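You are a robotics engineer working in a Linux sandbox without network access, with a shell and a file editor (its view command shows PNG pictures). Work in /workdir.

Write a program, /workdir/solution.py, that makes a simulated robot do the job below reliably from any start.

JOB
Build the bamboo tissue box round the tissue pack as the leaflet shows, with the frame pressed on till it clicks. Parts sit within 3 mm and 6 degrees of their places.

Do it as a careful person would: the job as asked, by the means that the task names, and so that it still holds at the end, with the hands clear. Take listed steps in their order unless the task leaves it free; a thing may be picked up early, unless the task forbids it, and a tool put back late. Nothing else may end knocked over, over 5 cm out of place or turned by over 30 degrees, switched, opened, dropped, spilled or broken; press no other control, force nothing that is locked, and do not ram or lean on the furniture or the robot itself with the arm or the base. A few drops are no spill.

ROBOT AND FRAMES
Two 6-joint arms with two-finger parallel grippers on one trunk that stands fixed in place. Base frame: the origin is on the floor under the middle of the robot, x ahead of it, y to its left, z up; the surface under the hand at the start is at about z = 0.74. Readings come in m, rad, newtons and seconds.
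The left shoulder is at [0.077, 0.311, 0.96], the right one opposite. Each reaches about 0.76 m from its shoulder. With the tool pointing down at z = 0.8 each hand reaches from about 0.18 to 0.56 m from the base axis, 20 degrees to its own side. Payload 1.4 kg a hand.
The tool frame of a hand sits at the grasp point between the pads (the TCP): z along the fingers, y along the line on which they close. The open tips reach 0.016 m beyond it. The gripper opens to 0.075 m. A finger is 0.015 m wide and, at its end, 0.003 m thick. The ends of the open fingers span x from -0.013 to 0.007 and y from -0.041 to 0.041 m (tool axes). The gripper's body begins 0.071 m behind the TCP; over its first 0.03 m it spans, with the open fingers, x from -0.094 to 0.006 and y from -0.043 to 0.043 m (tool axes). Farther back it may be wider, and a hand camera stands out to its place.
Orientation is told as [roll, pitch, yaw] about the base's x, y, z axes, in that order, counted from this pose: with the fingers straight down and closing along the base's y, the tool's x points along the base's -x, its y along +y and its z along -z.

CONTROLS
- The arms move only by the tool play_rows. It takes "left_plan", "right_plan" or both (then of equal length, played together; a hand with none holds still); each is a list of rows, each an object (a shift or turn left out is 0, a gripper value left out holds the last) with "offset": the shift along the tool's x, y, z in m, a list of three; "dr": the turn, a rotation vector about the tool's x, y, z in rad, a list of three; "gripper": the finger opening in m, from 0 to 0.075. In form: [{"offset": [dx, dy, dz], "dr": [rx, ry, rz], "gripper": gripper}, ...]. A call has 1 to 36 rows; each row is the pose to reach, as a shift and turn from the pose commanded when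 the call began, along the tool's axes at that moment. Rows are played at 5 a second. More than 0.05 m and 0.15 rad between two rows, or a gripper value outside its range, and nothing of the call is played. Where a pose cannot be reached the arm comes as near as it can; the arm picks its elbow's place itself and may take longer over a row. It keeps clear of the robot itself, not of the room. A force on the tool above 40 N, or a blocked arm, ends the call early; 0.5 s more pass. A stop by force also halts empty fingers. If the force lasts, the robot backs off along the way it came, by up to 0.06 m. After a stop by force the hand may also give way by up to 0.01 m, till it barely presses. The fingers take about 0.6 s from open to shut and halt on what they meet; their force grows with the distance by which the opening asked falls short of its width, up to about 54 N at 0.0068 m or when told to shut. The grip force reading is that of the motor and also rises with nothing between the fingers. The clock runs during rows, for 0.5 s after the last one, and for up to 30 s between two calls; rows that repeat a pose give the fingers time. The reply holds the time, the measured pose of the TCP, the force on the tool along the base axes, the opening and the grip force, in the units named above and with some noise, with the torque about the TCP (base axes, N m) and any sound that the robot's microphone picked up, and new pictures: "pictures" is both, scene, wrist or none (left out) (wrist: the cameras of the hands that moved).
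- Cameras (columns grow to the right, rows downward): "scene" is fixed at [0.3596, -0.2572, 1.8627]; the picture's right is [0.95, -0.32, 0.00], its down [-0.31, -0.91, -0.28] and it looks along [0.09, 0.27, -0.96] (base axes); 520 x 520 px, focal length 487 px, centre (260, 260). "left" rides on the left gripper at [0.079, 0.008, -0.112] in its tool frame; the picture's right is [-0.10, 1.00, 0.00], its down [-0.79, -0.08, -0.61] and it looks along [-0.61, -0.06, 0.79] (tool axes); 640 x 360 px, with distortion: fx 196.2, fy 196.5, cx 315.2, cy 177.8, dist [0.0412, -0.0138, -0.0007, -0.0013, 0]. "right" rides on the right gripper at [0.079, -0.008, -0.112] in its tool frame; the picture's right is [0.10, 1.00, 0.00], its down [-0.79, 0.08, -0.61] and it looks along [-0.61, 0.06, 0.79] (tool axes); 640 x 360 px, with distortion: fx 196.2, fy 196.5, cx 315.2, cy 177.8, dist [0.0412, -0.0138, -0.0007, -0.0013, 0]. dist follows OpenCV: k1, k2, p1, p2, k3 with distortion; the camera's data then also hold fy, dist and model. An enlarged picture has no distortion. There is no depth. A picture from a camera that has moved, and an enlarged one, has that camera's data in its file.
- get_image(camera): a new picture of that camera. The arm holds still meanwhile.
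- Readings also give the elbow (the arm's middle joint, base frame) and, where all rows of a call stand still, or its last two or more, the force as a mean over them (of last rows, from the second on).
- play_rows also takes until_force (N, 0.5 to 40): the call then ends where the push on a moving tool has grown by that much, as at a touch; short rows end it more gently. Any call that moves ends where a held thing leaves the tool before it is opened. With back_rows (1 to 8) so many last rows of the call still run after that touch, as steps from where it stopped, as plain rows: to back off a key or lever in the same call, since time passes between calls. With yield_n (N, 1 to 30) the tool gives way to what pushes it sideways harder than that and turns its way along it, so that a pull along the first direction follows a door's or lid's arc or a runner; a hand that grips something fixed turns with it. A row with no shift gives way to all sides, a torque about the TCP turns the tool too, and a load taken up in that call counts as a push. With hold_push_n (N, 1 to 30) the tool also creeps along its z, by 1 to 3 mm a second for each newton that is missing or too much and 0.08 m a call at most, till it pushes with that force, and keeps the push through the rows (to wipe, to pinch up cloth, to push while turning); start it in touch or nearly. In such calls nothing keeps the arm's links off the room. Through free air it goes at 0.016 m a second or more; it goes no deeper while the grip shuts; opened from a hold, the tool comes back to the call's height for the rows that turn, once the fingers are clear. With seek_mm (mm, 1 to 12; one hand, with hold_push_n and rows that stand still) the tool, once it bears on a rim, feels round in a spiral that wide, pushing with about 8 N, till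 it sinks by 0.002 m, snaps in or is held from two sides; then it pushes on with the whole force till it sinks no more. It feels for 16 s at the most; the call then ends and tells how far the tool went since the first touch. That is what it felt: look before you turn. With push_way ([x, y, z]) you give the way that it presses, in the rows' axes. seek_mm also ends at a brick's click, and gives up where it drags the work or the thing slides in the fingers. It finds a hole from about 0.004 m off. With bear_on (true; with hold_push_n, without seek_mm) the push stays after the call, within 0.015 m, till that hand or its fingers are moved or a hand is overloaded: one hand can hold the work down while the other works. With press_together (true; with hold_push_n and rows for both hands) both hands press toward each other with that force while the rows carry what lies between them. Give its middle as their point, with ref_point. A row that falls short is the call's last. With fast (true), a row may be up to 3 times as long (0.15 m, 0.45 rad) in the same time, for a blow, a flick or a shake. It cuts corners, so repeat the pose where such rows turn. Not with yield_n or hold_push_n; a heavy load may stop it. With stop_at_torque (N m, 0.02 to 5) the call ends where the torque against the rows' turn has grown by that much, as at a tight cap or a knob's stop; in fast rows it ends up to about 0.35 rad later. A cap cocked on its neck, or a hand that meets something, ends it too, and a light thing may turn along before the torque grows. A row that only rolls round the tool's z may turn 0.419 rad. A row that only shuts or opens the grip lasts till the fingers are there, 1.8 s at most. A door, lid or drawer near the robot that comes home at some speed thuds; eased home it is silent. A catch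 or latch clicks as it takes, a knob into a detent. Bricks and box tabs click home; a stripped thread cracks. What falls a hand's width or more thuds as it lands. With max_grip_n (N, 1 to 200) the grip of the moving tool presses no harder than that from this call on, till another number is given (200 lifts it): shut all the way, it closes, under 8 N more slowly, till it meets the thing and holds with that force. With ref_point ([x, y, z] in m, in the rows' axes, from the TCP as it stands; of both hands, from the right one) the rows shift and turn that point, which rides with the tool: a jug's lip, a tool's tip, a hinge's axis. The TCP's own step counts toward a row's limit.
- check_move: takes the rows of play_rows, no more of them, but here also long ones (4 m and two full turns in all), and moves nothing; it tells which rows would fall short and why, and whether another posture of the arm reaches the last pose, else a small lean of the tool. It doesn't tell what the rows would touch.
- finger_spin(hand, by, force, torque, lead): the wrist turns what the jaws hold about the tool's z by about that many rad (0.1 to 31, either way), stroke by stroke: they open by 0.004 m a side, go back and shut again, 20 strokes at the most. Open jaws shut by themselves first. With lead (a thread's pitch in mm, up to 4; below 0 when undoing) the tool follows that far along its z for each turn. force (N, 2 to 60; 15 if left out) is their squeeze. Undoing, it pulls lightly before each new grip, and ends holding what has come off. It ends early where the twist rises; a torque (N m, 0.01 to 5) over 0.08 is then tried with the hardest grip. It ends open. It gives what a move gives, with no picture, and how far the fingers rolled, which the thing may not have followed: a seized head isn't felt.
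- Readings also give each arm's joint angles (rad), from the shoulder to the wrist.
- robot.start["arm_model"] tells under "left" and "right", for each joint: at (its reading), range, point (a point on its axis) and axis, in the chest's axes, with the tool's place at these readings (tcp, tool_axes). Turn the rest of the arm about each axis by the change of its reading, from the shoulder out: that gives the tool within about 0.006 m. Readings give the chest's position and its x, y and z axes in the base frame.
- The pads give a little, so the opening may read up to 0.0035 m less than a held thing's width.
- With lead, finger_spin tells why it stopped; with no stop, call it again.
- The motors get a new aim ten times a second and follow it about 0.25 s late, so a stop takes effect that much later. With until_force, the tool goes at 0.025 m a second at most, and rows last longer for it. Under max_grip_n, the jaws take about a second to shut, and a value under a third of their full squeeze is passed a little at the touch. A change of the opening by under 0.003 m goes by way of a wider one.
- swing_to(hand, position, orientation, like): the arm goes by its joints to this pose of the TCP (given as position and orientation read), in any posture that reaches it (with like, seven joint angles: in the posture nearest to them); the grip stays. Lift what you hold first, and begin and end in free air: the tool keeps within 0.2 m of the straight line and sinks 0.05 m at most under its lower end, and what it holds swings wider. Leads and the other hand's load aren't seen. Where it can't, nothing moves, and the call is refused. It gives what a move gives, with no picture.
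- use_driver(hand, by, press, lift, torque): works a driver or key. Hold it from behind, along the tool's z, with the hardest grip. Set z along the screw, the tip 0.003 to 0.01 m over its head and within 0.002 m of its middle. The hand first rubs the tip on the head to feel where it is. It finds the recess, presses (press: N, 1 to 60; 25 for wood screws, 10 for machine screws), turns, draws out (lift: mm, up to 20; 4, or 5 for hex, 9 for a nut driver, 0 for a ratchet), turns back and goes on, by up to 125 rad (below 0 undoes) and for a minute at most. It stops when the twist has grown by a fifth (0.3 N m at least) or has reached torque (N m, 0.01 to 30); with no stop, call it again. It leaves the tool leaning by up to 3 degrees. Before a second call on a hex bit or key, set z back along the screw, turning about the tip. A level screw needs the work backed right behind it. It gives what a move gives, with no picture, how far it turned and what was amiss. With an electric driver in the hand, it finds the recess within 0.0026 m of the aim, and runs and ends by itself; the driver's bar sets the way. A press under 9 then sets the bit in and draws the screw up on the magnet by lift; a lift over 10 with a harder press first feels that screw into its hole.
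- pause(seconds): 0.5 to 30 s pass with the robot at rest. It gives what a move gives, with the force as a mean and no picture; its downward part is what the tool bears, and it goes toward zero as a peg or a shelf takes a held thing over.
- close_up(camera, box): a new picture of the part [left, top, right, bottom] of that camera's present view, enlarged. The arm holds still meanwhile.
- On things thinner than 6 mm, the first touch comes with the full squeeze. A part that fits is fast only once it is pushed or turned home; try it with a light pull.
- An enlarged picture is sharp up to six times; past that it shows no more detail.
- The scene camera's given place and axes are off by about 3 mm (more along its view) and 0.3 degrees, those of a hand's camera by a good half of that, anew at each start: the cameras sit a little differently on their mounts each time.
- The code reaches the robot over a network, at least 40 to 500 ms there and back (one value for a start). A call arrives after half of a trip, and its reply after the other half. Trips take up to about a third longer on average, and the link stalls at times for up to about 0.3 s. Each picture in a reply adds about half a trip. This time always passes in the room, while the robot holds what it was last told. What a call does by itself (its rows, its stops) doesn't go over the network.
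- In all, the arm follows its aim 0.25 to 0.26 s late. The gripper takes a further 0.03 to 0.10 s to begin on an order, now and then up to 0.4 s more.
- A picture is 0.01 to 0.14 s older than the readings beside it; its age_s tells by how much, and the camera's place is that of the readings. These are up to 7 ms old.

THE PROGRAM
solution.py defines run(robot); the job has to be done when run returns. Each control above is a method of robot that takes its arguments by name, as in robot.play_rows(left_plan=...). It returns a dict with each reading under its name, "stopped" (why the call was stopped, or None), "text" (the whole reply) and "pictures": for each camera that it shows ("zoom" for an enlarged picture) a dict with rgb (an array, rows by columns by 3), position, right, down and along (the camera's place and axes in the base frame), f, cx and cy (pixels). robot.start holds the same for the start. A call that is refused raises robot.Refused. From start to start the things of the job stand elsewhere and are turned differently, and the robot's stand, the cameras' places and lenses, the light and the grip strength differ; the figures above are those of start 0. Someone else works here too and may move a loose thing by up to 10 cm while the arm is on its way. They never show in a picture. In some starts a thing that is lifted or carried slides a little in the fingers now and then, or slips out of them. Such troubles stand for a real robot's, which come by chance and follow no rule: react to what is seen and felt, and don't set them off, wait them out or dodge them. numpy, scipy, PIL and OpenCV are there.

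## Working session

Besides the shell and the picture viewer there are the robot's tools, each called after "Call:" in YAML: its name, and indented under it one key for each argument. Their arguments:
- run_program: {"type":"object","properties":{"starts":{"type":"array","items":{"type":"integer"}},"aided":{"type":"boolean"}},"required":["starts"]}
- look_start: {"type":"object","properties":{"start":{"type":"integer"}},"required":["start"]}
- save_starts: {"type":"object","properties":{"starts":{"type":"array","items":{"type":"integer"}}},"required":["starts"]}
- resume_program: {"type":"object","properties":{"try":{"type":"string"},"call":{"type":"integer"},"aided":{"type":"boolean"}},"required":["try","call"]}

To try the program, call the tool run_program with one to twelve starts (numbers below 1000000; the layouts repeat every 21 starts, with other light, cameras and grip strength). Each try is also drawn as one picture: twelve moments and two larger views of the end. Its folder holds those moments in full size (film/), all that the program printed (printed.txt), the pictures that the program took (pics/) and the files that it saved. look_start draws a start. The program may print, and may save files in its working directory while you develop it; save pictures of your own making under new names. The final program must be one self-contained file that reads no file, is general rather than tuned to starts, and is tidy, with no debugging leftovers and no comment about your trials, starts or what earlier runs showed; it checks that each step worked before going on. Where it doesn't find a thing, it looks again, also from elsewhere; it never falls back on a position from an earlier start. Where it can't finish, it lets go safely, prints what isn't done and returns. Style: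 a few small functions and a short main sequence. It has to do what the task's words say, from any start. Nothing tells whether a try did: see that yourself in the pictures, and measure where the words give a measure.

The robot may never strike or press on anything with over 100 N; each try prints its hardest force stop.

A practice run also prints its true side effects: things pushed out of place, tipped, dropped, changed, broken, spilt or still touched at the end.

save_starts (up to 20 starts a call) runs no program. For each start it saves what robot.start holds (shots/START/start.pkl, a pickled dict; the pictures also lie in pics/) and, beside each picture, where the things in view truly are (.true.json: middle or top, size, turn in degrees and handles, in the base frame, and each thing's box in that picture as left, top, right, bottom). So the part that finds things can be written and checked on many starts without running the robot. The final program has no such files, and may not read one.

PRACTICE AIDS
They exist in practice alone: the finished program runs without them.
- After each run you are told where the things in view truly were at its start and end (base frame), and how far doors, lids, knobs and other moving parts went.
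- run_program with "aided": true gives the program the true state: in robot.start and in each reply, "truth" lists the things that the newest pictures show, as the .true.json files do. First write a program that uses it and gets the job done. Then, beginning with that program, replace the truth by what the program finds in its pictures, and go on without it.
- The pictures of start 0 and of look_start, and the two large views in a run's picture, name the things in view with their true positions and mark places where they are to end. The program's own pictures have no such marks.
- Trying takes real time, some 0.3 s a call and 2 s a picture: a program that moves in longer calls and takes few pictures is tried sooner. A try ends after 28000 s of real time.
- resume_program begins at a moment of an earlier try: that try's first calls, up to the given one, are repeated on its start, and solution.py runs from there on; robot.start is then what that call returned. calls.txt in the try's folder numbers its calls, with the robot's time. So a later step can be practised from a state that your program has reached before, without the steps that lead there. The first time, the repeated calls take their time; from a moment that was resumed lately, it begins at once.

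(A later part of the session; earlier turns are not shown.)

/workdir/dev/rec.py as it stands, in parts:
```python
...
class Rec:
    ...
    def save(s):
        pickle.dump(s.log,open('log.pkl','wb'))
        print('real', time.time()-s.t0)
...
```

Call:
run_program:
  starts: [300,301,302,303,304,305,306,307,308,309,310,311]

```text
start 300: the program ran to its end; ended at 790 s after 468 calls; force stops 0; side effects: none; picture: runs/034_start300/film.png
truly, at the start (base frame, m): floor board middle [0.368, -0.034, 0.751], turned -152.0 degrees; grooved post middle [0.444, 0.27, 0.794], turned -103.0 degrees; grooved post middle [0.431, 0.217, 0.794], turned -13.0 degrees; grooved post middle [0.419, 0.163, 0.794], turned -13.0 degrees; grooved post middle [0.406, 0.11, 0.794], turned 77.0 degrees; short panel middle [0.412, -0.275, 0.783], turned -76.0 degrees; short panel middle [0.453, -0.265, 0.783], turned -76.0 degrees; long panel middle [0.494, -0.255, 0.783], turned -76.0 degrees; long panel middle [0.534, -0.245, 0.783], turned -76.0 degrees; tissue pack middle [0.644, 0.097, 0.765], turned 43.0 degrees; press plate middle [0.604, 0.245, 0.745], turned -12.0 degrees; slotted lid middle [0.623, -0.041, 0.747], turned -22.0 degrees; box frame middle [0.423, -0.499, 0.746], turned -74.0 degrees; post stand middle [0.425, 0.19, 0.749], turned -103.0 degrees; panel rack middle [0.473, -0.26, 0.75], turned -76.0 degrees
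truly, at the end (base frame, m): floor board middle [0.305, 0.003, 0.751], turned -135.0 degrees; grooved post middle [0.226, -0.007, 0.792], turned 135.0 degrees; grooved post middle [0.316, 0.083, 0.792], turned 45.0 degrees; grooved post middle [0.385, 0.014, 0.792], turned -45.0 degrees; grooved post middle [0.295, -0.077, 0.792], turned -135.0 degrees; short panel middle [0.261, -0.042, 0.793], turned 135.0 degrees; short panel middle [0.351, 0.048, 0.793], turned 135.0 degrees; long panel middle [0.339, -0.032, 0.793], turned 45.0 degrees; long panel middle [0.271, 0.038, 0.793], turned 45.0 degrees; tissue pack middle [0.306, 0.003, 0.781], turned 45.0 degrees; press plate middle [0.306, 0.004, 0.811], turned 45.0 degrees; slotted lid middle [0.306, 0.003, 0.844], turned 45.0 degrees; box frame middle [0.305, 0.003, 0.837], turned 45.0 degrees

start 301: the program ran to its end; ended at 1062 s after 513 calls; force stops 0; side effects: none; picture: runs/034_start301/film.png
truly, at the start (base frame, m): floor board middle [0.396, 0.004, 0.751], turned -155.0 degrees; grooved post middle [0.444, 0.332, 0.794], turned -75.0 degrees; grooved post middle [0.458, 0.279, 0.794], turned 15.0 degrees; grooved post middle [0.473, 0.226, 0.794], turned 15.0 degrees; grooved post middle [0.487, 0.173, 0.794], turned 105.0 degrees; short panel middle [0.457, -0.237, 0.783], turned -70.0 degrees; short panel middle [0.496, -0.222, 0.783], turned -70.0 degrees; long panel middle [0.536, -0.208, 0.783], turned -70.0 degrees; long panel middle [0.575, -0.193, 0.783], turned -70.0 degrees; tissue pack middle [0.604, -0.031, 0.765], turned 96.0 degrees; press plate middle [0.72, 0.333, 0.745], turned -80.0 degrees; slotted lid middle [0.755, 0.088, 0.747], turned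 -57.0 degrees; box frame middle [0.753, -0.174, 0.746], turned 88.0 degrees; panel rack middle [0.516, -0.215, 0.75], turned -70.0 degrees; post stand middle [0.466, 0.252, 0.749], turned -75.0 degrees
truly, at the end (base frame, m): floor board middle [0.305, 0.008, 0.751], turned -135.0 degrees; grooved post middle [0.294, -0.072, 0.792], turned -135.0 degrees; grooved post middle [0.385, 0.018, 0.792], turned -45.0 degrees; grooved post middle [0.316, 0.088, 0.793], turned 45.0 degrees; grooved post middle [0.225, -0.003, 0.792], turned 135.0 degrees; short panel middle [0.26, -0.037, 0.793], turned 135.0 degrees; short panel middle [0.351, 0.053, 0.793], turned 135.0 degrees; long panel middle [0.34, -0.027, 0.793], turned -135.0 degrees; long panel middle [0.27, 0.042, 0.793], turned -135.0 degrees; tissue pack middle [0.305, 0.008, 0.781], turned 45.0 degrees; press plate middle [0.304, 0.008, 0.811], turned 45.0 degrees; slotted lid middle [0.306, 0.008, 0.844], turned -136.0 degrees; box frame middle [0.305, 0.008, 0.837], turned -135.0 degrees

start 302: the program ran to its end; ended at 869 s after 487 calls; force stops 0; side effects: none; picture: runs/034_start302/film.png
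truly, at the start (base frame, m): floor board middle [0.734, 0.1, 0.751], turned 27.0 degrees; grooved post middle [0.496, 0.303, 0.794], turned -97.0 degrees; grooved post middle [0.49, 0.248, 0.794], turned -7.0 degrees; grooved post middle [0.483, 0.193, 0.794], turned -7.0 degrees; grooved post middle [0.476, 0.139, 0.794], turned 83.0 degrees; short panel middle [0.492, -0.158, 0.783], turned -110.0 degrees; short panel middle [0.531, -0.172, 0.783], turned -110.0 degrees; long panel middle [0.571, -0.187, 0.783], turned -110.0 degrees; long panel middle [0.61, -0.201, 0.783], turned -110.0 degrees; tissue pack middle [0.576, 0.363, 0.765], turned -95.0 degrees; press plate middle [0.374, -0.01, 0.745], turned 161.0 degrees; slotted lid middle [0.751, -0.166, 0.747], turned -26.0 degrees; box frame middle [0.449, -0.389, 0.746], turned -109.0 degrees; post stand middle [0.486, 0.221, 0.749], turned -97.0 degrees; panel rack middle [0.551, -0.179, 0.75], turned -110.0 degrees
truly, at the end (base frame, m): floor board middle [0.307, 0.002, 0.751], turned 45.0 degrees; grooved post middle [0.227, -0.009, 0.792], turned 135.0 degrees; grooved post middle [0.318, 0.082, 0.792], turned 46.0 degrees; grooved post middle [0.297, -0.078, 0.792], turned -134.0 degrees; short panel middle [0.262, -0.044, 0.793], turned 135.0 degrees; short panel middle [0.352, 0.048, 0.793], turned 135.0 degrees; long panel middle [0.342, -0.031, 0.793], turned -135.0 degrees; long panel middle [0.273, 0.037, 0.793], turned -134.0 degrees; tissue pack middle [0.306, 0.002, 0.781], turned -135.0 degrees; press plate middle [0.307, 0.002, 0.811], turned -135.0 degrees; slotted lid middle [0.307, 0.003, 0.844], turned 45.0 degrees; box frame middle [0.307, 0.002, 0.837], turned -135.0 degrees

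start 303: the program ran to its end; ended at 817 s after 469 calls; force stops 0; side effects: none; picture: runs/034_start303/film.png
truly, at the start (base frame, m): floor board middle [0.519, 0.055, 0.751], turned -9.0 degrees; grooved post middle [0.391, 0.372, 0.794], turned -108.0 degrees; grooved post middle [0.373, 0.32, 0.794], turned -18.0 degrees; grooved post middle [0.356, 0.268, 0.794], turned -18.0 degrees; grooved post middle [0.339, 0.215, 0.794], turned 72.0 degrees; short panel middle [0.469, -0.148, 0.783], turned -93.0 degrees; short panel middle [0.511, -0.15, 0.783], turned -93.0 degrees; long panel middle [0.553, -0.152, 0.783], turned -93.0 degrees; long panel middle [0.595, -0.155, 0.783], turned -93.0 degrees; tissue pack middle [0.704, 0.236, 0.765], turned -89.0 degrees; press plate middle [0.669, 0.443, 0.745], turned 174.0 degrees; slotted lid middle [0.566, 0.249, 0.747], turned 65.0 degrees; box frame middle [0.486, -0.352, 0.746], turned -141.0 degrees; post stand middle [0.365, 0.294, 0.749], turned -108.0 degrees; panel rack middle [0.532, -0.151, 0.75], turned -93.0 degrees
truly, at the end (base frame, m): floor board middle [0.301, -0.007, 0.751], turned 45.0 degrees; grooved post middle [0.221, -0.017, 0.792], turned 135.0 degrees; grooved post middle [0.311, 0.073, 0.792], turned 45.0 degrees; grooved post middle [0.381, 0.004, 0.792], turned -45.0 degrees; grooved post middle [0.29, -0.086, 0.792], turned -135.0 degrees; short panel middle [0.255, -0.051, 0.793], turned 135.0 degrees; short panel middle [0.346, 0.039, 0.793], turned 135.0 degrees; long panel middle [0.335, -0.04, 0.793], turned 45.0 degrees; long panel middle [0.266, 0.029, 0.793], turned 45.0 degrees; tissue pack middle [0.301, -0.006, 0.781], turned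 45.0 degrees; press plate middle [0.301, -0.007, 0.811], turned 45.0 degrees; slotted lid middle [0.3, -0.006, 0.844], turned 45.0 degrees; box frame middle [0.301, -0.007, 0.837], turned -135.0 degrees

start 304: the program ran to its end; ended at 1064 s after 561 calls; force stops 0; side effects: none; picture: runs/034_start304/film.png
truly, at the start (base frame, m): floor board middle [0.36, 0.062, 0.751], turned -177.0 degrees; grooved post middle [0.37, 0.327, 0.794], turned -65.0 degrees; grooved post middle [0.393, 0.277, 0.794], turned 25.0 degrees; grooved post middle [0.416, 0.227, 0.794], turned 25.0 degrees; grooved post middle [0.439, 0.177, 0.794], turned 115.0 degrees; short panel middle [0.452, -0.095, 0.783], turned -90.0 degrees; short panel middle [0.494, -0.095, 0.783], turned -90.0 degrees; long panel middle [0.536, -0.095, 0.783], turned -90.0 degrees; long panel middle [0.578, -0.095, 0.783], turned -90.0 degrees; tissue pack middle [0.6, 0.29, 0.765], turned -84.0 degrees; press plate middle [0.643, 0.446, 0.745], turned 46.0 degrees; slotted lid middle [0.552, 0.065, 0.747], turned -105.0 degrees; box frame middle [0.486, -0.279, 0.746], turned 83.0 degrees; post stand middle [0.405, 0.252, 0.749], turned -65.0 degrees; panel rack middle [0.515, -0.095, 0.75], turned -90.0 degrees
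truly, at the end (base frame, m): floor board middle [0.306, 0.001, 0.751], turned -135.0 degrees; grooved post middle [0.296, -0.079, 0.792], turned -135.0 degrees; grooved post middle [0.386, 0.011, 0.792], turned -45.0 degrees; grooved post middle [0.317, 0.08, 0.792], turned 45.0 degrees; grooved post middle [0.226, -0.01, 0.792], turned 133.0 degrees; short panel middle [0.261, -0.045, 0.793], turned 135.0 degrees; short panel middle [0.352, 0.045, 0.793], turned 135.0 degrees; long panel middle [0.341, -0.034, 0.793], turned -135.0 degrees; long panel middle [0.273, 0.035, 0.793], turned -135.0 degrees; tissue pack middle [0.306, 0.0, 0.781], turned 45.0 degrees; press plate middle [0.307, 0.001, 0.811], turned -135.0 degrees; slotted lid middle [0.305, 0.0, 0.844], turned -135.0 degrees; box frame middle [0.306, 0.001, 0.837], turned 45.0 degrees

start 305: the program ran to its end; ended at 863 s after 497 calls; force stops 0; side effects: none; picture: runs/034_start305/film.png
truly, at the start (base frame, m): floor board middle [0.372, 0.042, 0.751], turned 107.0 degrees; grooved post middle [0.398, 0.44, 0.794], turned -95.0 degrees; grooved post middle [0.393, 0.385, 0.794], turned -5.0 degrees; grooved post middle [0.388, 0.33, 0.794], turned -5.0 degrees; grooved post middle [0.384, 0.275, 0.794], turned 85.0 degrees; short panel middle [0.501, -0.084, 0.783], turned -85.0 degrees; short panel middle [0.543, -0.08, 0.783], turned -85.0 degrees; long panel middle [0.584, -0.076, 0.783], turned -85.0 degrees; long panel middle [0.626, -0.073, 0.783], turned -85.0 degrees; tissue pack middle [0.527, 0.404, 0.765], turned -11.0 degrees; press plate middle [0.686, 0.436, 0.745], turned 125.0 degrees; slotted lid middle [0.557, 0.188, 0.747], turned -13.0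 degrees; box frame middle [0.607, -0.268, 0.746], turned -162.0 degrees; post stand middle [0.391, 0.357, 0.749], turned -95.0 degrees
truly, at the end (base frame, m): floor board middle [0.303, -0.001, 0.751], turned -135.0 degrees; grooved post middle [0.224, -0.012, 0.792], turned 134.0 degrees; grooved post middle [0.315, 0.078, 0.792], turned 45.0 degrees; grooved post middle [0.384, 0.009, 0.792], turned -45.0 degrees; grooved post middle [0.292, -0.081, 0.792], turned -136.0 degrees; short panel middle [0.258, -0.046, 0.793], turned -45.0 degrees; short panel middle [0.35, 0.044, 0.793], turned 135.0 degrees; long panel middle [0.339, -0.036, 0.793], turned 45.0 degrees; long panel middle [0.27, 0.033, 0.793], turned 45.0 degrees; tissue pack middle [0.305, -0.001, 0.781], turned 45.0 degrees; press plate middle [0.304, -0.002, 0.811], turned 45.0 degrees; slotted lid middle [0.304, -0.002, 0.844], turned 45.0 degrees; box frame middle [0.303, -0.001, 0.837], turned -135.0 degrees

start 306: the program ran to its end; ended at 747 s after 443 calls; force stops 0; side effects: none; picture: runs/034_start306/film.png
truly, at the start (base frame, m): floor board middle [0.322, -0.024, 0.751], turned 163.0 degrees; grooved post middle [0.49, 0.313, 0.794], turned -75.0 degrees; grooved post middle [0.504, 0.26, 0.794], turned 15.0 degrees; grooved post middle [0.518, 0.206, 0.794], turned 15.0 degrees; grooved post middle [0.532, 0.153, 0.794], turned 105.0 degrees; short panel middle [0.488, -0.199, 0.783], turned -88.0 degrees; short panel middle [0.53, -0.197, 0.783], turned -88.0 degrees; long panel middle [0.572, -0.195, 0.783], turned -88.0 degrees; long panel middle [0.614, -0.194, 0.783], turned -88.0 degrees; tissue pack middle [0.665, 0.329, 0.765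], turned 145.0 degrees; press plate middle [0.503, 0.452, 0.745], turned 81.0 degrees; slotted lid middle [0.621, 0.013, 0.747], turned -101.0 degrees; box frame middle [0.614, -0.364, 0.746], turned -84.0 degrees; post stand middle [0.511, 0.233, 0.749], turned -75.0 degrees; panel rack middle [0.551, -0.196, 0.75], turned -88.0 degrees
truly, at the end (base frame, m): floor board middle [0.3, 0.0, 0.751], turned -135.0 degrees; grooved post middle [0.289, -0.08, 0.792], turned -135.0 degrees; short panel middle [0.255, -0.046, 0.793], turned 135.0 degrees; short panel middle [0.345, 0.045, 0.793], turned 135.0 degrees; long panel middle [0.335, -0.035, 0.793], turned 45.0 degrees; long panel middle [0.265, 0.034, 0.793], turned 45.0 degrees; tissue pack middle [0.299, -0.001, 0.781], turned 45.0 degrees; press plate middle [0.298, -0.002, 0.811], turned 45.0 degrees; slotted lid middle [0.299, -0.001, 0.844], turned -135.0 degrees; box frame middle [0.3, 0.0, 0.837], turned -135.0 degrees

start 307: the program ran to its end; ended at 816 s after 469 calls; force stops 0; side effects: none; picture: runs/034_start307/film.png
truly, at the start (base frame, m): floor board middle [0.468, -0.092, 0.751], turned 14.0 degrees; grooved post middle [0.456, 0.193, 0.794], turned -58.0 degrees; grooved post middle [0.485, 0.146, 0.794], turned 32.0 degrees; grooved post middle [0.514, 0.099, 0.794], turned 32.0 degrees; grooved post middle [0.542, 0.052, 0.794], turned 122.0 degrees; short panel middle [0.435, -0.258, 0.783], turned -87.0 degrees; short panel middle [0.477, -0.255, 0.783], turned -87.0 degrees; long panel middle [0.519, -0.253, 0.783], turned -87.0 degrees; long panel middle [0.561, -0.251, 0.783], turned -87.0 degrees; tissue pack middle [0.383, 0.368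, 0.765], turned 2.0 degrees; press plate middle [0.724, 0.08, 0.745], turned -92.0 degrees; slotted lid middle [0.71, 0.363, 0.747], turned -59.0 degrees; box frame middle [0.57, -0.418, 0.746], turned -15.0 degrees; panel rack middle [0.498, -0.254, 0.75], turned -87.0 degrees; post stand middle [0.499, 0.123, 0.749], turned -58.0 degrees
truly, at the end (base frame, m): floor board middle [0.305, -0.007, 0.751], turned 45.0 degrees; grooved post middle [0.295, -0.087, 0.792], turned -135.0 degrees; grooved post middle [0.386, 0.004, 0.792], turned -45.0 degrees; grooved post middle [0.316, 0.073, 0.792], turned 46.0 degrees; grooved post middle [0.226, -0.018, 0.792], turned 135.0 degrees; short panel middle [0.261, -0.052, 0.793], turned 135.0 degrees; short panel middle [0.352, 0.038, 0.793], turned 135.0 degrees; long panel middle [0.34, -0.043, 0.793], turned 45.0 degrees; long panel middle [0.272, 0.028, 0.793], turned 45.0 degrees; tissue pack middle [0.305, -0.009, 0.781], turned 45.0 degrees; press plate middle [0.306, -0.008, 0.811], turned 44.0 degrees; slotted lid middle [0.305, -0.007, 0.844], turned 45.0 degrees; box frame middle [0.305, -0.007, 0.837], turned 44.0 degrees

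start 308: the program ran to its end; ended at 808 s after 516 calls; force stops 0; side effects: none; picture: runs/034_start308/film.png
truly, at the start (base frame, m): floor board middle [0.385, -0.03, 0.751], turned 101.0 degrees; grooved post middle [0.465, 0.427, 0.794], turned -90.0 degrees; grooved post middle [0.465, 0.372, 0.794], turned 0.0 degrees; grooved post middle [0.465, 0.317, 0.794], turned 0.0 degrees; grooved post middle [0.465, 0.262, 0.794], turned 90.0 degrees; short panel middle [0.537, -0.106, 0.783], turned -60.0 degrees; short panel middle [0.574, -0.085, 0.783], turned -60.0 degrees; long panel middle [0.61, -0.064, 0.783], turned -60.0 degrees; long panel middle [0.647, -0.043, 0.783], turned -60.0 degrees; tissue pack middle [0.422, 0.159, 0.765], turned 140.0 degrees; press plate middle [0.546, 0.309, 0.745], turned 88.0 degrees; slotted lid middle [0.649, 0.379, 0.747], turned -88.0 degrees; box frame middle [0.549, -0.305, 0.746], turned 20.0 degrees; post stand middle [0.465, 0.345, 0.749], turned -90.0 degrees; panel rack middle [0.592, -0.074, 0.75], turned -60.0 degrees
truly, at the end (base frame, m): floor board middle [0.304, -0.007, 0.751], turned 45.0 degrees; grooved post middle [0.314, 0.073, 0.792], turned 45.0 degrees; grooved post middle [0.294, -0.087, 0.792], turned -135.0 degrees; grooved post middle [0.224, -0.018, 0.792], turned 136.0 degrees; grooved post middle [0.384, 0.004, 0.792], turned -45.0 degrees; short panel middle [0.349, 0.039, 0.793], turned -45.0 degrees; tissue pack middle [0.305, -0.007, 0.781], turned 45.0 degrees; press plate middle [0.304, -0.006, 0.811], turned 45.0 degrees; slotted lid middle [0.305, -0.007, 0.844], turned -135.0 degrees; box frame middle [0.304, -0.007, 0.837], turned 45.0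 degrees

start 309: the program ran to its end; ended at 883 s after 544 calls; force stops 0; side effects: none; picture: runs/034_start309/film.png
truly, at the start (base frame, m): floor board middle [0.478, -0.103, 0.751], turned -151.0 degrees; grooved post middle [0.52, 0.195, 0.794], turned -78.0 degrees; grooved post middle [0.532, 0.141, 0.794], turned 12.0 degrees; grooved post middle [0.544, 0.087, 0.794], turned 12.0 degrees; grooved post middle [0.556, 0.034, 0.794], turned 102.0 degrees; short panel middle [0.394, -0.307, 0.783], turned -79.0 degrees; short panel middle [0.436, -0.298, 0.783], turned -79.0 degrees; long panel middle [0.477, -0.29, 0.783], turned -79.0 degrees; long panel middle [0.518, -0.282, 0.783], turned -79.0 degrees; tissue pack middle [0.678, -0.037, 0.765], turned 49.0 degrees; press plate middle [0.278, 0.019, 0.745], turned -54.0 degrees; slotted lid middle [0.752, 0.171, 0.747], turned -106.0 degrees; box frame middle [0.43, -0.457, 0.746], turned 177.0 degrees; panel rack middle [0.456, -0.294, 0.75], turned -79.0 degrees; post stand middle [0.538, 0.114, 0.749], turned -78.0 degrees
truly, at the end (base frame, m): floor board middle [0.297, 0.002, 0.751], turned -135.0 degrees; grooved post middle [0.287, -0.078, 0.792], turned -135.0 degrees; grooved post middle [0.377, 0.013, 0.792], turned -45.0 degrees; grooved post middle [0.308, 0.082, 0.792], turned 46.0 degrees; grooved post middle [0.217, -0.01, 0.792], turned 135.0 degrees; short panel middle [0.253, -0.044, 0.793], turned 135.0 degrees; short panel middle [0.343, 0.048, 0.793], turned 135.0 degrees; long panel middle [0.333, -0.033, 0.793], turned 45.0 degrees; long panel middle [0.262, 0.036, 0.793], turned 45.0 degrees; tissue pack middle [0.297, 0.002, 0.781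], turned 45.0 degrees; press plate middle [0.296, 0.001, 0.811], turned 45.0 degrees; slotted lid middle [0.298, 0.002, 0.844], turned -134.0 degrees; box frame middle [0.297, 0.002, 0.837], turned -135.0 degrees

start 310: the program ran to its end; ended at 815 s after 455 calls; force stops 0; side effects: none; picture: runs/034_start310/film.png
truly, at the start (base frame, m): floor board middle [0.581, 0.128, 0.751], turned 157.0 degrees; grooved post middle [0.463, 0.452, 0.794], turned -99.0 degrees; grooved post middle [0.455, 0.398, 0.794], turned -9.0 degrees; grooved post middle [0.447, 0.344, 0.794], turned -9.0 degrees; grooved post middle [0.439, 0.289, 0.794], turned 81.0 degrees; short panel middle [0.463, -0.08, 0.783], turned -91.0 degrees; short panel middle [0.505, -0.081, 0.783], turned -91.0 degrees; long panel middle [0.547, -0.081, 0.783], turned -91.0 degrees; long panel middle [0.589, -0.082, 0.783], turned -91.0 degrees; tissue pack middle [0.415, 0.186, 0.765], turned -85.0 degrees; press plate middle [0.711, 0.362, 0.745], turned 24.0 degrees; slotted lid middle [0.76, 0.052, 0.747], turned 97.0 degrees; box frame middle [0.567, -0.287, 0.746], turned 94.0 degrees; post stand middle [0.451, 0.371, 0.749], turned -99.0 degrees; panel rack middle [0.526, -0.081, 0.75], turned -91.0 degrees
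truly, at the end (base frame, m): floor board middle [0.307, -0.006, 0.751], turned -135.0 degrees; grooved post middle [0.227, -0.017, 0.792], turned 135.0 degrees; grooved post middle [0.317, 0.074, 0.792], turned 45.0 degrees; grooved post middle [0.387, 0.005, 0.792], turned -45.0 degrees; grooved post middle [0.296, -0.086, 0.792], turned -135.0 degrees; short panel middle [0.261, -0.051, 0.793], turned 135.0 degrees; short panel middle [0.352, 0.041, 0.793], turned 135.0 degrees; long panel middle [0.342, -0.04, 0.793], turned -135.0 degrees; long panel middle [0.272, 0.029, 0.793], turned -134.0 degrees; tissue pack middle [0.307, -0.006, 0.781], turned 45.0 degrees; press plate middle [0.306, -0.006, 0.811], turned -135.0 degrees; slotted lid middle [0.307, -0.005, 0.844], turned -135.0 degrees; box frame middle [0.307, -0.006, 0.837], turned 45.0 degrees

start 311: the program ran to its end; ended at 900 s after 513 calls; force stops 0; side effects: none; picture: runs/034_start311/film.png
truly, at the start (base frame, m): floor board middle [0.619, -0.023, 0.751], turned 118.0 degrees; grooved post middle [0.457, 0.354, 0.794], turned -110.0 degrees; grooved post middle [0.439, 0.302, 0.794], turned -20.0 degrees; grooved post middle [0.42, 0.25, 0.794], turned -20.0 degrees; grooved post middle [0.402, 0.198, 0.794], turned 70.0 degrees; short panel middle [0.451, -0.218, 0.783], turned -94.0 degrees; short panel middle [0.492, -0.221, 0.783], turned -94.0 degrees; long panel middle [0.534, -0.224, 0.783], turned -94.0 degrees; long panel middle [0.576, -0.228, 0.783], turned -94.0 degrees; tissue pack middle [0.565, 0.184, 0.765], turned 135.0 degrees; press plate middle [0.678, 0.44, 0.745], turned -180.0 degrees; slotted lid middle [0.71, 0.16, 0.747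], turned 93.0 degrees; box frame middle [0.477, -0.422, 0.746], turned 19.0 degrees; panel rack middle [0.513, -0.223, 0.75], turned -94.0 degrees; post stand middle [0.429, 0.276, 0.749], turned -110.0 degrees
truly, at the end (base frame, m): floor board middle [0.314, 0.007, 0.751], turned -135.0 degrees; grooved post middle [0.235, -0.003, 0.792], turned 136.0 degrees; grooved post middle [0.325, 0.088, 0.792], turned 45.0 degrees; grooved post middle [0.394, 0.018, 0.792], turned -46.0 degrees; grooved post middle [0.304, -0.072, 0.792], turned -135.0 degrees; short panel middle [0.269, -0.037, 0.793], turned 135.0 degrees; short panel middle [0.359, 0.053, 0.793], turned 135.0 degrees; long panel middle [0.348, -0.027, 0.793], turned 45.0 degrees; long panel middle [0.28, 0.043, 0.793], turned 45.0 degrees; tissue pack middle [0.315, 0.007, 0.781], turned -135.0 degrees; press plate middle [0.315, 0.008, 0.811], turned 45.0 degrees; slotted lid middle [0.314, 0.008, 0.844], turned -135.0 degrees; box frame middle [0.314, 0.007, 0.837], turned 45.0 degrees
```

```bash
cd /workdir; cp solution.py dev/solution_034.py; for d in runs/034_*; do echo $d "$(cat $d/printed.txt | head -5 | tr '\n' ' ')" $(grep -ci "snap\|click" $d/calls.txt); done; ls runs/034_start308 runs/034_start308/film | head -40; head -5 runs/034_start308/calls.txt
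```

```text
runs/034_start300  0
runs/034_start301  0
runs/034_start302  0
runs/034_start303  0
runs/034_start304  0
runs/034_start305  0
runs/034_start306  0
runs/034_start307  0
runs/034_start308  0
runs/034_start309  0
runs/034_start310  0
runs/034_start311  0
runs/034_start308:
calls.txt
film
film.png
pics
printed.txt
solution.py

runs/034_start308/film:
00_0s.png
01_36s.png
02_65s.png
03_110s.png
04_155s.png
05_196s.png
06_271s.png
07_336s.png
08_462s.png
09_637s.png
10_710s.png
11_808s.png
1 5.4 s play_rows
2 6.2 s swing_to
3 12.0 s play_rows
4 12.8 s swing_to
5 12.9 s get_image
```

View /workdir/runs/034_start308/film.png

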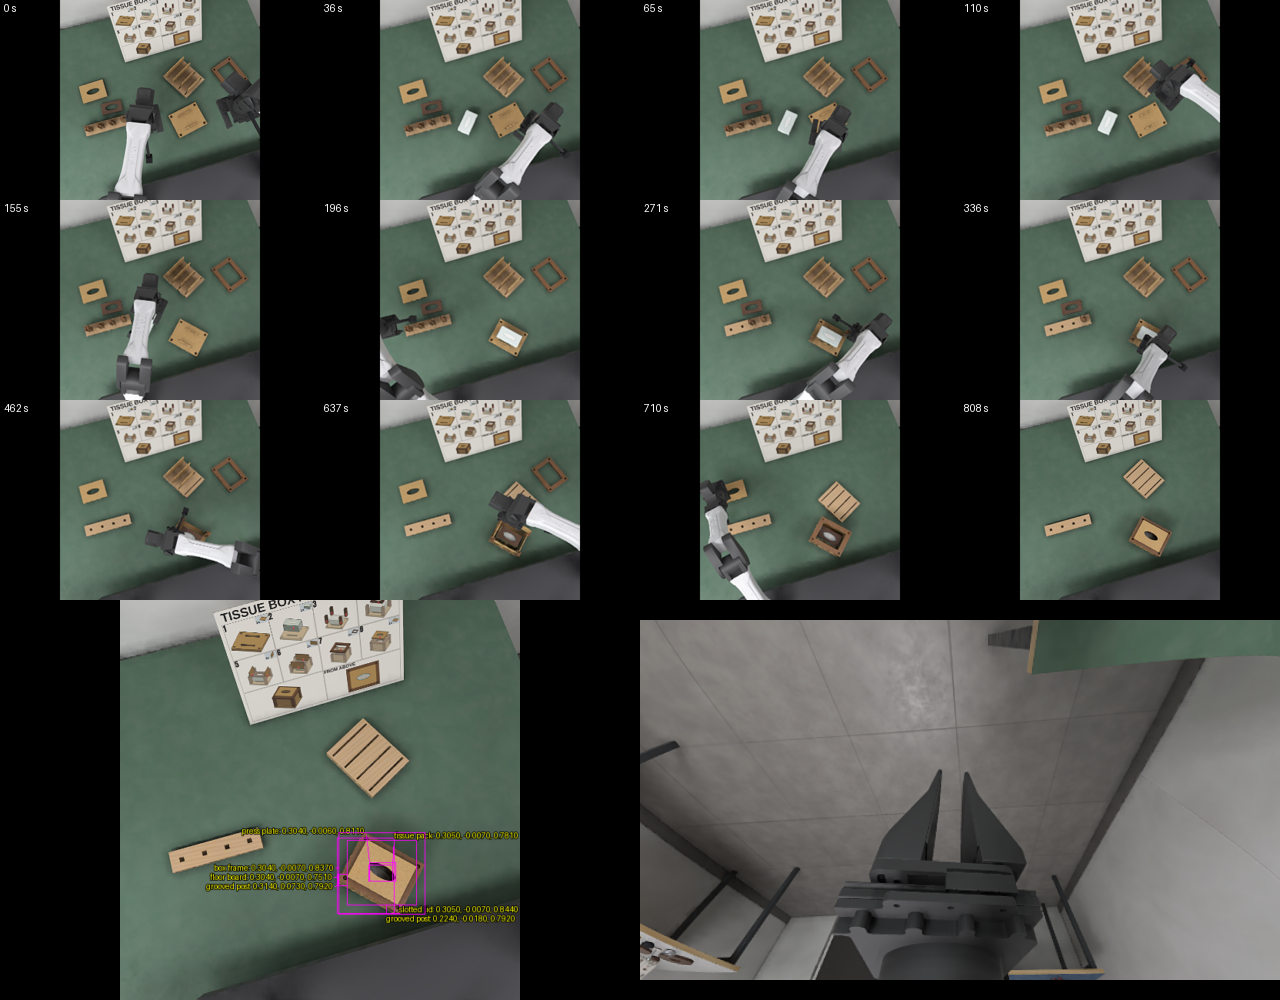

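```bash
cd /workdir && cat dev/rec.sh dev/e17.py dev/mont.py; dev/rec.sh runs/033_start164 | cut -c1-330 | tail -60
```

```text
#!/bin/bash
# recovery log of a run dir: from DROP on
python3 - $1/out.txt <<'PY'
import sys,re
out='';prev=''
for l in open(sys.argv[1]):
    l=re.sub(r' +',' ',l.strip())
    if l.startswith('====='): l='\n'+l[6:]+':'
    elif l.startswith('find_at'): v=eval(l[l.index('['):]); l=f'at{max(v)}'
    elif l.startswith('#'):
        m=re.search(r"heard: [a-z ]*",l); l=m[0] if m else ('STOP' if 'stopped in' in l else '')
    elif l.startswith('look'): prev=l[:7]; l=''
    elif l.startswith('SEATED'): l='S'+('' if 'True' in l else 'x')+l[l.index('['):]
    elif l.startswith('TROUBLE'): l=f'«{prev[4:]} {l[12:]}»'
    elif not re.match('DROP|anywhere|HOME|STANDUP|Stopped|PULL|TOW|Trace|PRESS|SHIFTED|CLEAR|RAKE|Not tid|.*Error',l): l=''
    if l: out+=l+' '
print(out)
PY


def run(robot):
    builder = Builder(robot)
    steps = [("find the kit", builder.find_kit), ("lay the floor board", builder.lay_board)]
    steps += [(f"fit the {kind}" if len(places) == 1 else f"fit {kind} {k + 1} of {len(places)}", functools.partial(builder.fit, kind))
              for kind, places in PLACES.items() for k in range(len(places))]
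    steps.insert(-1, ("press the frame home", builder.click_frame))
    try:
        while steps:
            builder.attempt(steps[0][1])
            del steps[0]
    except Trouble as trouble:
        print(f"Stopped, as {trouble}. Not done: {', '.join(name for name, _ in steps)}.")
    for step in (builder.withdraw, builder.put_back_holders, builder.withdraw):
        try:
            builder.attempt(step)
        except Trouble as trouble:
            print(f"Not tidied up, as {trouble}.")

_play=Arm.play; DROPS=[]; RNG=[None]; DONE=set()
def play(self,readings,gap=None,**o):
    b=self.load
    if b and DROPS and b.kind==DROPS[0] and len(readings)>15 and id(b) not in DONE and upright(b.pose) and b.pose[2,3]<TABLE+.05:
        DONE.add(id(b)); DROPS.pop(0)
        if DROPS and DROPS[0]=='skip': DROPS.pop(0); return _play(self,readings,gap,**o)
        k=int(RNG[0].integers(5,9)); print('DROP',b.kind,k)
        steps=[inv(self.command)@r for r in readings[:k+2]]
        rows=[{"offset":s[:3,3].tolist(),"dr":rotvec(s).tolist()} for s in steps]; rows[k]['gripper']=float(self.grasp.gap)
        self.note(self.robot.play_rows(**{self.hand+'_plan':rows})); self.command=readings[k+1]
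        return _play(self,[self.command],0.0)
    return _play(self,readings,gap,**o)
Arm.play=play
_run0=run
def run(robot):
    RNG[0]=np.random.default_rng(int(robot.start['pictures']['scene']['rgb'].astype(np.int64).sum()))
    DROPS.extend(['post','post','skip','post','long','skip','long']); _run0(robot)
import sys
from PIL import Image
# mont.py cols width run:look[:l,t,r,b] ...
cols,w=int(sys.argv[1]),int(sys.argv[2]); ims=[]
for a in sys.argv[3:]:
    p=a.split(':'); m=Image.open(p[0] if len(p)==1 else f'runs/{p[0]}/look{int(p[1]):03d}.jpg').convert('RGB')
    if len(p)>2: m=m.crop(tuple(map(int,p[2].split(','))))
    ims.append(m.resize((w,round(w*m.height/m.width)),Image.LANCZOS))
h=max(m.height for m in ims); o=Image.new('RGB',(cols*w,h*-(-len(ims)//cols)))
for i,m in enumerate(ims): o.paste(m,(w*(i%cols),h*(i//cols)))
o.save('/tmp/a.jpg',quality=90)
STOP STOP STOP 
pack: S[-1. -0.4 -0.1 0.1 0.4 0. ] 
post: DROP post 7 heard: thud «029 post slipped out» at(0.08, 1) at(0.56, 2) at(0.26, 6) anywhere post 83.8 0.95 [370.17 169.51 743.33] False 
post: STANDUP left 0.5 False -1.0 STANDUP left 0.71 True -0.88 S[ 0.2 -0.2 -0.1 0.3 0.1 -0.1] SHIFTED post S[-0. -0.4 0.2 -0.6 0.3 0.5] 
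post: S[ 0.2 -0.6 -1.5 -0.6 0.3 0.3] 
post: DROP post 6 heard: thud «054 post slipped out» at(0.39, 7) at(0.45, 2) at(0.4, 6) anywhere post 14.3 0.41 [424.49 258.89 769.29] False anywhere post 11.7 0.21 [455.04 289.1 766.45] False anywhere post 11.1 0.41 [267.89 25.2 766.28] False anywhere post 10.3 0.53 [423.5 265.34 763.18] True anywhere post 10.2 0.49 [442.82 262
post: «055 post is not where it was» at(0.35, 8) at(0.46, 2) at(0.38, 6) anywhere post 14.6 0.3 [418.31 260.88 766.73] False anywhere post 11.8 0.25 [456.85 291.49 770.23] False anywhere post 11.4 0.47 [320.73 76.72 766.27] False anywhere post 10.3 0.46 [467.23 333.8 779.27] False anywhere post 10.3 0.5 [425.32 264.85 759.67] Tr
post: «056 post is not where it was» at(0.41, 8) at(0.45, 2) at(0.39, 6) anywhere post 14.5 0.39 [466.67 319.89 772.71] False anywhere post 12.0 0.26 [403.43 240.81 766.85] False anywhere post 11.3 0.48 [320.36 76.25 766.39] False anywhere post 10.3 0.43 [466.13 327.84 769.54] False anywhere post 10.2 0.51 [423.47 265.25 764.03]
post: S[ 0.7 0.1 -1.2 0. -0.3 -0. ] 
post: S[ 0.1 0.4 -0.2 0.3 -0.2 0. ] 
plate: S[ 0.4 0.7 -0. -0.2 -0.1 0.1] 
short: S[-0.1 -0. -0.3 0.1 -0.1 0.2] 
short: S[-0.2 -0. -0.5 0.1 -0.1 0.2] 
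long: S[-0.3 0.8 0.1 -0.1 -0.1 0.2] 
long: DROP long 5 heard: thud «095 long slipped out» at(0.2, 7) at(0.16, 1) at(0.43, 1) anywhere long 23.6 0.72 [328.08 -20.1 806.31] True anywhere long 19.4 0.54 [335.68 -2.63 817.02] True anywhere long 18.0 0.35 [ 499.24 -202.43 759.13] True anywhere long 16.1 0.28 [ 572.9 -236.54 760.77] True anywhere long 14.4 0.48 [ 571.48 
long: «097 fingers did not close on the long» at(0.7, 5) at(0.17, 2) at(0.43, 4) anywhere long 23.4 0.74 [326.23 -27.32 784.93] True anywhere long 19.2 0.54 [335.29 -3.38 817.51] True anywhere long 17.4 0.34 [ 499.35 -202.47 759.75] True anywhere long 16.2 0.29 [ 573.02 -237.08 760.9 ] True anywhere long 14.5 0.42 [ 568.99 -211.
long: «099 fingers did not close on the long» at(0.62, 9) at(0.17, 2) at(0.42, 1) anywhere long 23.5 0.77 [332.02 -24.07 772.72] True anywhere long 19.5 0.55 [335.46 -3.42 816.91] True anywhere long 17.9 0.35 [ 497.79 -202.55 761.08] True anywhere long 16.2 0.28 [ 573. -238.91 761.39] True anywhere long 14.7 0.46 [ 568.05 -210.8
long: «101 long is not where it was» at(0.62, 4) at(0.14, 1) at(0.45, 2) anywhere long 23.2 0.75 [326.9 -26.49 785.86] True anywhere long 18.7 0.53 [335.72 -3.14 817.4 ] True anywhere long 17.8 0.34 [ 499.09 -205.84 761.49] True anywhere long 16.2 0.22 [ 571.54 -235.84 760.18] True anywhere long 14.7 0.38 [ 568.08 -209.38 762.92
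long: «103 fingers did not close on the long» at(0.79, 1) 
long: SHIFTED long STOP STOP Sx[-0. 0. 0. 0. -0. -0.] Sx[-0. 0. 0. 0. -0. -0.] «111 long does not sit in its place» at(0.08, 4) at(0.18, 0) at(0.44, 1) anywhere long 41.5 0.33 [380.63 135.37 743.52] True anywhere long 38.2 0.32 [390.15 73.45 752.71] True anywhere long 35.5 0.32 [404.02 41.01 740.31] True anywhere long 33.7 0.23 
long: «112 long has been moved» Stopped, as the long has been moved. Not done: fit long 2 of 2, fit the frame, press the frame home, fit the lid. 
```

```bash
cd /workdir && for s in 157 159 160 163 166 144; do echo "#### $s"; dev/rec.sh runs/033_start$s | grep "^post" | cut -c1-520 | head -8; done
```

```text
#### 157
post: DROP post 7 «027 post slipped out» at(0.38, 6) at(0.5, 1) at(0.39, 15) anywhere post 55.8 0.92 [375.4 162.36 741.94] False 
post: STANDUP left 0.5 True -0.85 S[-0. 0.2 -1. -0. -0.1 -0.2] S[-0.7 0.1 -2.3 -0.3 -0.3 -0. ] 
post: S[ 0.2 -0.2 -0.9 -0.5 -0. 0.1] 
post: DROP post 7 heard: thud «048 post slipped out» at(0.24, 21) at(0.53, 1) at(0.36, 15) anywhere post 65.7 0.94 [385.78 192.19 744.54] False 
post: «048 post has fallen over and cannot be set up» at(0.96, 6) 
post: «048 post has fallen over and cannot be set up» at(0.97, 7) 
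post: «048 post has fallen over and cannot be set up» at(0.96, 7) 
post: «048 post has fallen over and cannot be set up» Stopped, as the post has fallen over and cannot be set up. Not done: fit post 3 of 4, fit post 4 of 4, fit the plate, fit short 1 of 2, fit short 2 of 2, fit long 1 of 2, fit long 2 of 2, fit the frame, press the frame home, fit the lid. 
#### 159
post: DROP post 5 heard: thud «024 post slipped out» at(0.44, 3) at(0.58, 10) at(0.38, 6) anywhere post 41.0 0.84 [293.38 -44.55 764.85] False anywhere post 22.5 0.66 [817.47 202.25 749.43] False anywhere post 20.9 0.47 [781.97 166.98 753.52] True anywhere post 16.3 0.19 [843.55 -6.71 750.35] False anywhere post 15.9 0.4 [780.63 157.19 744.05] False 
post: «024 post has fallen over and cannot be set up» at(0.72, 6) at(0.6, 15) at(0.37, 5) anywhere post 40.9 0.82 [295.14 -46.18 770.15] False anywhere post 22.5 0.63 [819.37 204.06 745.55] False anywhere post 20.9 0.47 [781.45 167.35 752.12] True anywhere post 16.4 0.21 [844.04 -7.32 749.21] False anywhere post 15.9 0.41 [780.12 156.49 746.45] False 
post: «024 post has fallen over and cannot be set up» at(0.83, 2) 
post: «024 post has fallen over and cannot be set up» at(0.82, 2) 
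post: «024 post has fallen over and cannot be set up» Stopped, as the post has fallen over and cannot be set up. Not done: fit post 1 of 4, fit post 2 of 4, fit post 3 of 4, fit post 4 of 4, fit the plate, fit short 1 of 2, fit short 2 of 2, fit long 1 of 2, fit long 2 of 2, fit the frame, press the frame home, fit the lid. 
#### 160
post: RAKE plate (array([-94.4, 54.5, 0. ]), 0.8) DROP post 5 heard: thud «024 post slipped out» at(0.07, 3) at(0.6, 14) at(0.4, 5) anywhere post 60.0 0.95 [518.67 199.55 743.41] False 
post: «024 post has fallen over and cannot be set up» at(0.95, 4) 
post: «024 post has fallen over and cannot be set up» at(0.94, 4) 
post: «024 post has fallen over and cannot be set up» at(0.95, 4) 
post: «024 post has fallen over and cannot be set up» Stopped, as the post has fallen over and cannot be set up. Not done: fit post 1 of 4, fit post 2 of 4, fit post 3 of 4, fit post 4 of 4, fit the plate, fit short 1 of 2, fit short 2 of 2, fit long 1 of 2, fit long 2 of 2, fit the frame, press the frame home, fit the lid. 
#### 163
post: RAKE lid (array([-105.29, 28.21, 0. ]), 0.8) DROP post 7 heard: thud «024 post slipped out» at(0.0, 0) at(0.52, 15) at(0.33, 4) anywhere post 39.4 0.94 [496.27 266.99 763.12] False 
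post: STANDUP left 0.5 True -0.7 S[-0.5 0.3 -2. -0.5 0.1 -0.9] «032 post faces another way» 
post: RAKE lid (array([-105.29, 28.21, 0. ]), 0.8) SHIFTED post S[-0.3 0.1 -1.6 -0.3 -0.3 0.4] 
post: S[ 0.4 -0.5 -0.8 -0.6 -0.1 0.1] 
post: DROP post 8 heard: thud «050 post slipped out» at(0.21, 3) at(0.39, 3) at(0.44, 4) anywhere post 15.3 0.3 [450.22 286.91 774.95] False anywhere post 12.8 0.59 [301.16 -57.93 814.88] False anywhere post 12.0 0.36 [462.41 398.46 761.58] False anywhere post 10.6 0.43 [450.24 275.03 773.94] False anywhere post 8.9 0.2 [447.32 394.64 771.23] False at(0.21, 3) at(0.39, 3) at(0.43, 4) anywhere post 15.3 0.32 [451.71 363.29 769.15] False anywhere post 14.2 0.55 [297.91 -65.66 815.8 ] False anywhere post 12.4 0.33 [45
post: «051 post is not where it was» at(0.21, 3) at(0.41, 3) at(0.44, 4) anywhere post 15.3 0.28 [454.05 362.84 770.52] False anywhere post 13.0 0.48 [300.44 -62.8 816.59] False anywhere post 11.9 0.34 [461.18 396.7 765.58] False anywhere post 10.7 0.43 [450.3 274.98 774.85] False anywhere post 8.0 0.41 [370.79 26.15 765.19] True at(0.2, 3) at(0.39, 3) at(0.42, 4) anywhere post 15.0 0.31 [450.49 288. 767.64] False anywhere post 14.3 0.48 [300.39 -62.63 816.34] False anywhere post 12.5 0.36 [457.93 399.94 771.14] Fa
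post: «052 post is not where it was» at(0.2, 3) at(0.41, 3) at(0.44, 4) anywhere post 15.0 0.28 [454.05 362.86 770.51] False anywhere post 13.0 0.53 [302.99 -58.59 821.38] False anywhere post 12.4 0.31 [451.51 318.98 774.93] False anywhere post 12.0 0.34 [452.66 329.91 766.83] False anywhere post 11.2 0.36 [464.71 339.58 777.49] False at(0.2, 3) at(0.41, 3) at(0.44, 4) anywhere post 15.0 0.24 [457.87 290.99 775.43] False anywhere post 14.3 0.4 [298.17 -66.31 814.99] False anywhere post 12.6 0.32 [461.85 396.59 766.
post: «053 post is not where it was» at(0.22, 3) at(0.41, 3) at(0.44, 4) anywhere post 15.4 0.3 [454.02 362.73 771.84] False anywhere post 13.1 0.55 [297.95 -64.87 820.26] False anywhere post 12.5 0.3 [451.42 318.87 774.81] False anywhere post 11.9 0.33 [452.47 329.99 766.43] False anywhere post 10.7 0.42 [450.24 275.12 773.76] False at(0.2, 3) at(0.36, 3) at(0.43, 4) anywhere post 15.6 0.29 [454.01 362.87 770.62] False anywhere post 14.3 0.44 [300.64 -62.91 817.07] False anywhere post 12.6 0.34 [457.69 399.51 780.
#### 166
post: DROP post 5 heard: thud «029 post slipped out» at(0.13, 3) at(0.63, 2) at(0.23, 5) anywhere post 25.4 0.51 [358.4 -6.02 788.28] False anywhere post 23.0 0.42 [813.06 15.04 760.72] False anywhere post 21.3 0.48 [448.48 335.97 841.46] False anywhere post 19.8 0.59 [472.85 365.06 840.44] True anywhere post 17.7 0.5 [778.68 -53.27 751.63] True at(0.12, 3) at(0.61, 3) at(0.23, 5) anywhere post 23.0 0.41 [811.91 14.95 762.07] False anywhere post 22.8 0.46 [443.71 332.13 855.94] False anywhere post 20.3 0.49 [358.37
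post: «029 and can get at the post» at(0.12, 4) at(0.62, 2) at(0.22, 5) anywhere post 25.5 0.51 [307.39 -56.6 788.25] False anywhere post 23.0 0.45 [816.41 14.97 753.28] False anywhere post 21.0 0.46 [448.58 337.06 840.61] False anywhere post 19.9 0.59 [473.07 365.49 839.01] True anywhere post 17.7 0.48 [778.85 -53.26 751.5 ] True at(0.12, 3) at(0.59, 3) at(0.23, 4) anywhere post 23.0 0.44 [815.23 14.89 755.44] False anywhere post 22.6 0.47 [446.3 332.59 852.49] False anywhere post 20.0 0.52 [355.93 -7.97 792.62] F
post: «029 and can get at the post» at(0.1, 4) at(0.52, 2) at(0.22, 5) anywhere post 25.2 0.54 [305.57 -58.33 788.96] False anywhere post 23.0 0.43 [811.07 -55.14 755.14] False anywhere post 21.2 0.46 [448.77 335.98 840.84] False anywhere post 20.0 0.59 [472.9 365.15 839.97] True anywhere post 17.7 0.49 [778.45 -53.28 752.07] True at(0.11, 4) at(0.61, 3) at(0.23, 5) anywhere post 23.0 0.45 [812.54 -55.51 752.54] False anywhere post 22.6 0.45 [444.02 332.74 853.62] False anywhere post 20.4 0.52 [355.48 -8. 797.3 ] F
post: «029 and can get at the post» at(0.13, 3) at(0.54, 5) at(0.25, 5) anywhere post 25.7 0.5 [359.1 -5.09 790.03] False anywhere post 23.0 0.44 [810.75 -55.09 755.9 ] False anywhere post 21.4 0.47 [448.78 337.29 840.13] False anywhere post 20.0 0.59 [472.86 365.08 839.89] True anywhere post 17.7 0.49 [778.36 -53.27 752.26] True at(0.15, 5) at(0.58, 3) at(0.23, 5) anywhere post 23.0 0.43 [812.86 15.01 760.11] False anywhere post 22.9 0.45 [490.37 394.59 841.88] False anywhere post 20.1 0.5 [358.28 -6.05 787.7 ] Fa
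post: «029 and can get at the post» Stopped, as no hand can get at the post. Not done: fit post 1 of 4, fit post 2 of 4, fit post 3 of 4, fit post 4 of 4, fit the plate, fit short 1 of 2, fit short 2 of 2, fit long 1 of 2, fit long 2 of 2, fit the frame, press the frame home, fit the lid. 
#### 144
post: DROP post 6 «024 post slipped out» at(0.28, 5) at(0.58, 2) at(0.34, 5) anywhere post 46.7 0.93 [410.22 452.05 739.47] False 
post: STANDUP left 0.5 False -0.7 «027 post faces another way» 
post: S[-0.3 -0.1 -2.6 -0.3 0.1 0.2] 
post: heard: thud «033 post slipped out» at(0.0, 0) at(0.42, 3) at(0.35, 4) anywhere post 17.8 0.53 [362.27 -2.63 795.42] False anywhere post 17.0 0.39 [813.71 167.1 752.21] False anywhere post 13.5 0.59 [839.01 219.13 741.63] False anywhere post 12.1 0.25 [855.41 -59.9 756.32] False anywhere post 10.2 0.9 [449.65 101.28 745.93] True 
post: S[-1. -0.2 -2.4 -0.4 -0.6 -0.1] 
post: «041 post faces another way» 
post: DROP post 7 heard: thud «044 post slipped out» at(0.48, 18) at(0.37, 3) at(0.36, 5) anywhere post 87.4 0.86 [553.8 166.75 739.38] False 
post: STANDUP left 0.5 True -0.7 S[ 0.1 -0.3 -0.6 0.1 -0.2 -0.3] «052 post faces another way» 
```

```bash
cd /workdir; cmp solution.py dev/solution_034.py && echo same; python3 - <<'EOF'
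from PIL import Image
import glob,re
ims=[]
for s in (157,159,160,163,166,144):
    fs=sorted(glob.glob(f'runs/033_start{s}/scene*.png'),key=lambda f:int(re.findall(r'(\d+)\.png',f)[0]))
    m=Image.open(fs[-1]).convert('RGB').crop((20,130,380,400)).resize((640,480),Image.LANCZOS); ims.append(m)
o=Image.new('RGB',(1920,960))
for i,m in enumerate(ims): o.paste(m,(640*(i%3),480*(i//3)))
o.save('/tmp/a.jpg',quality=90)
EOF
```

```text
same
```

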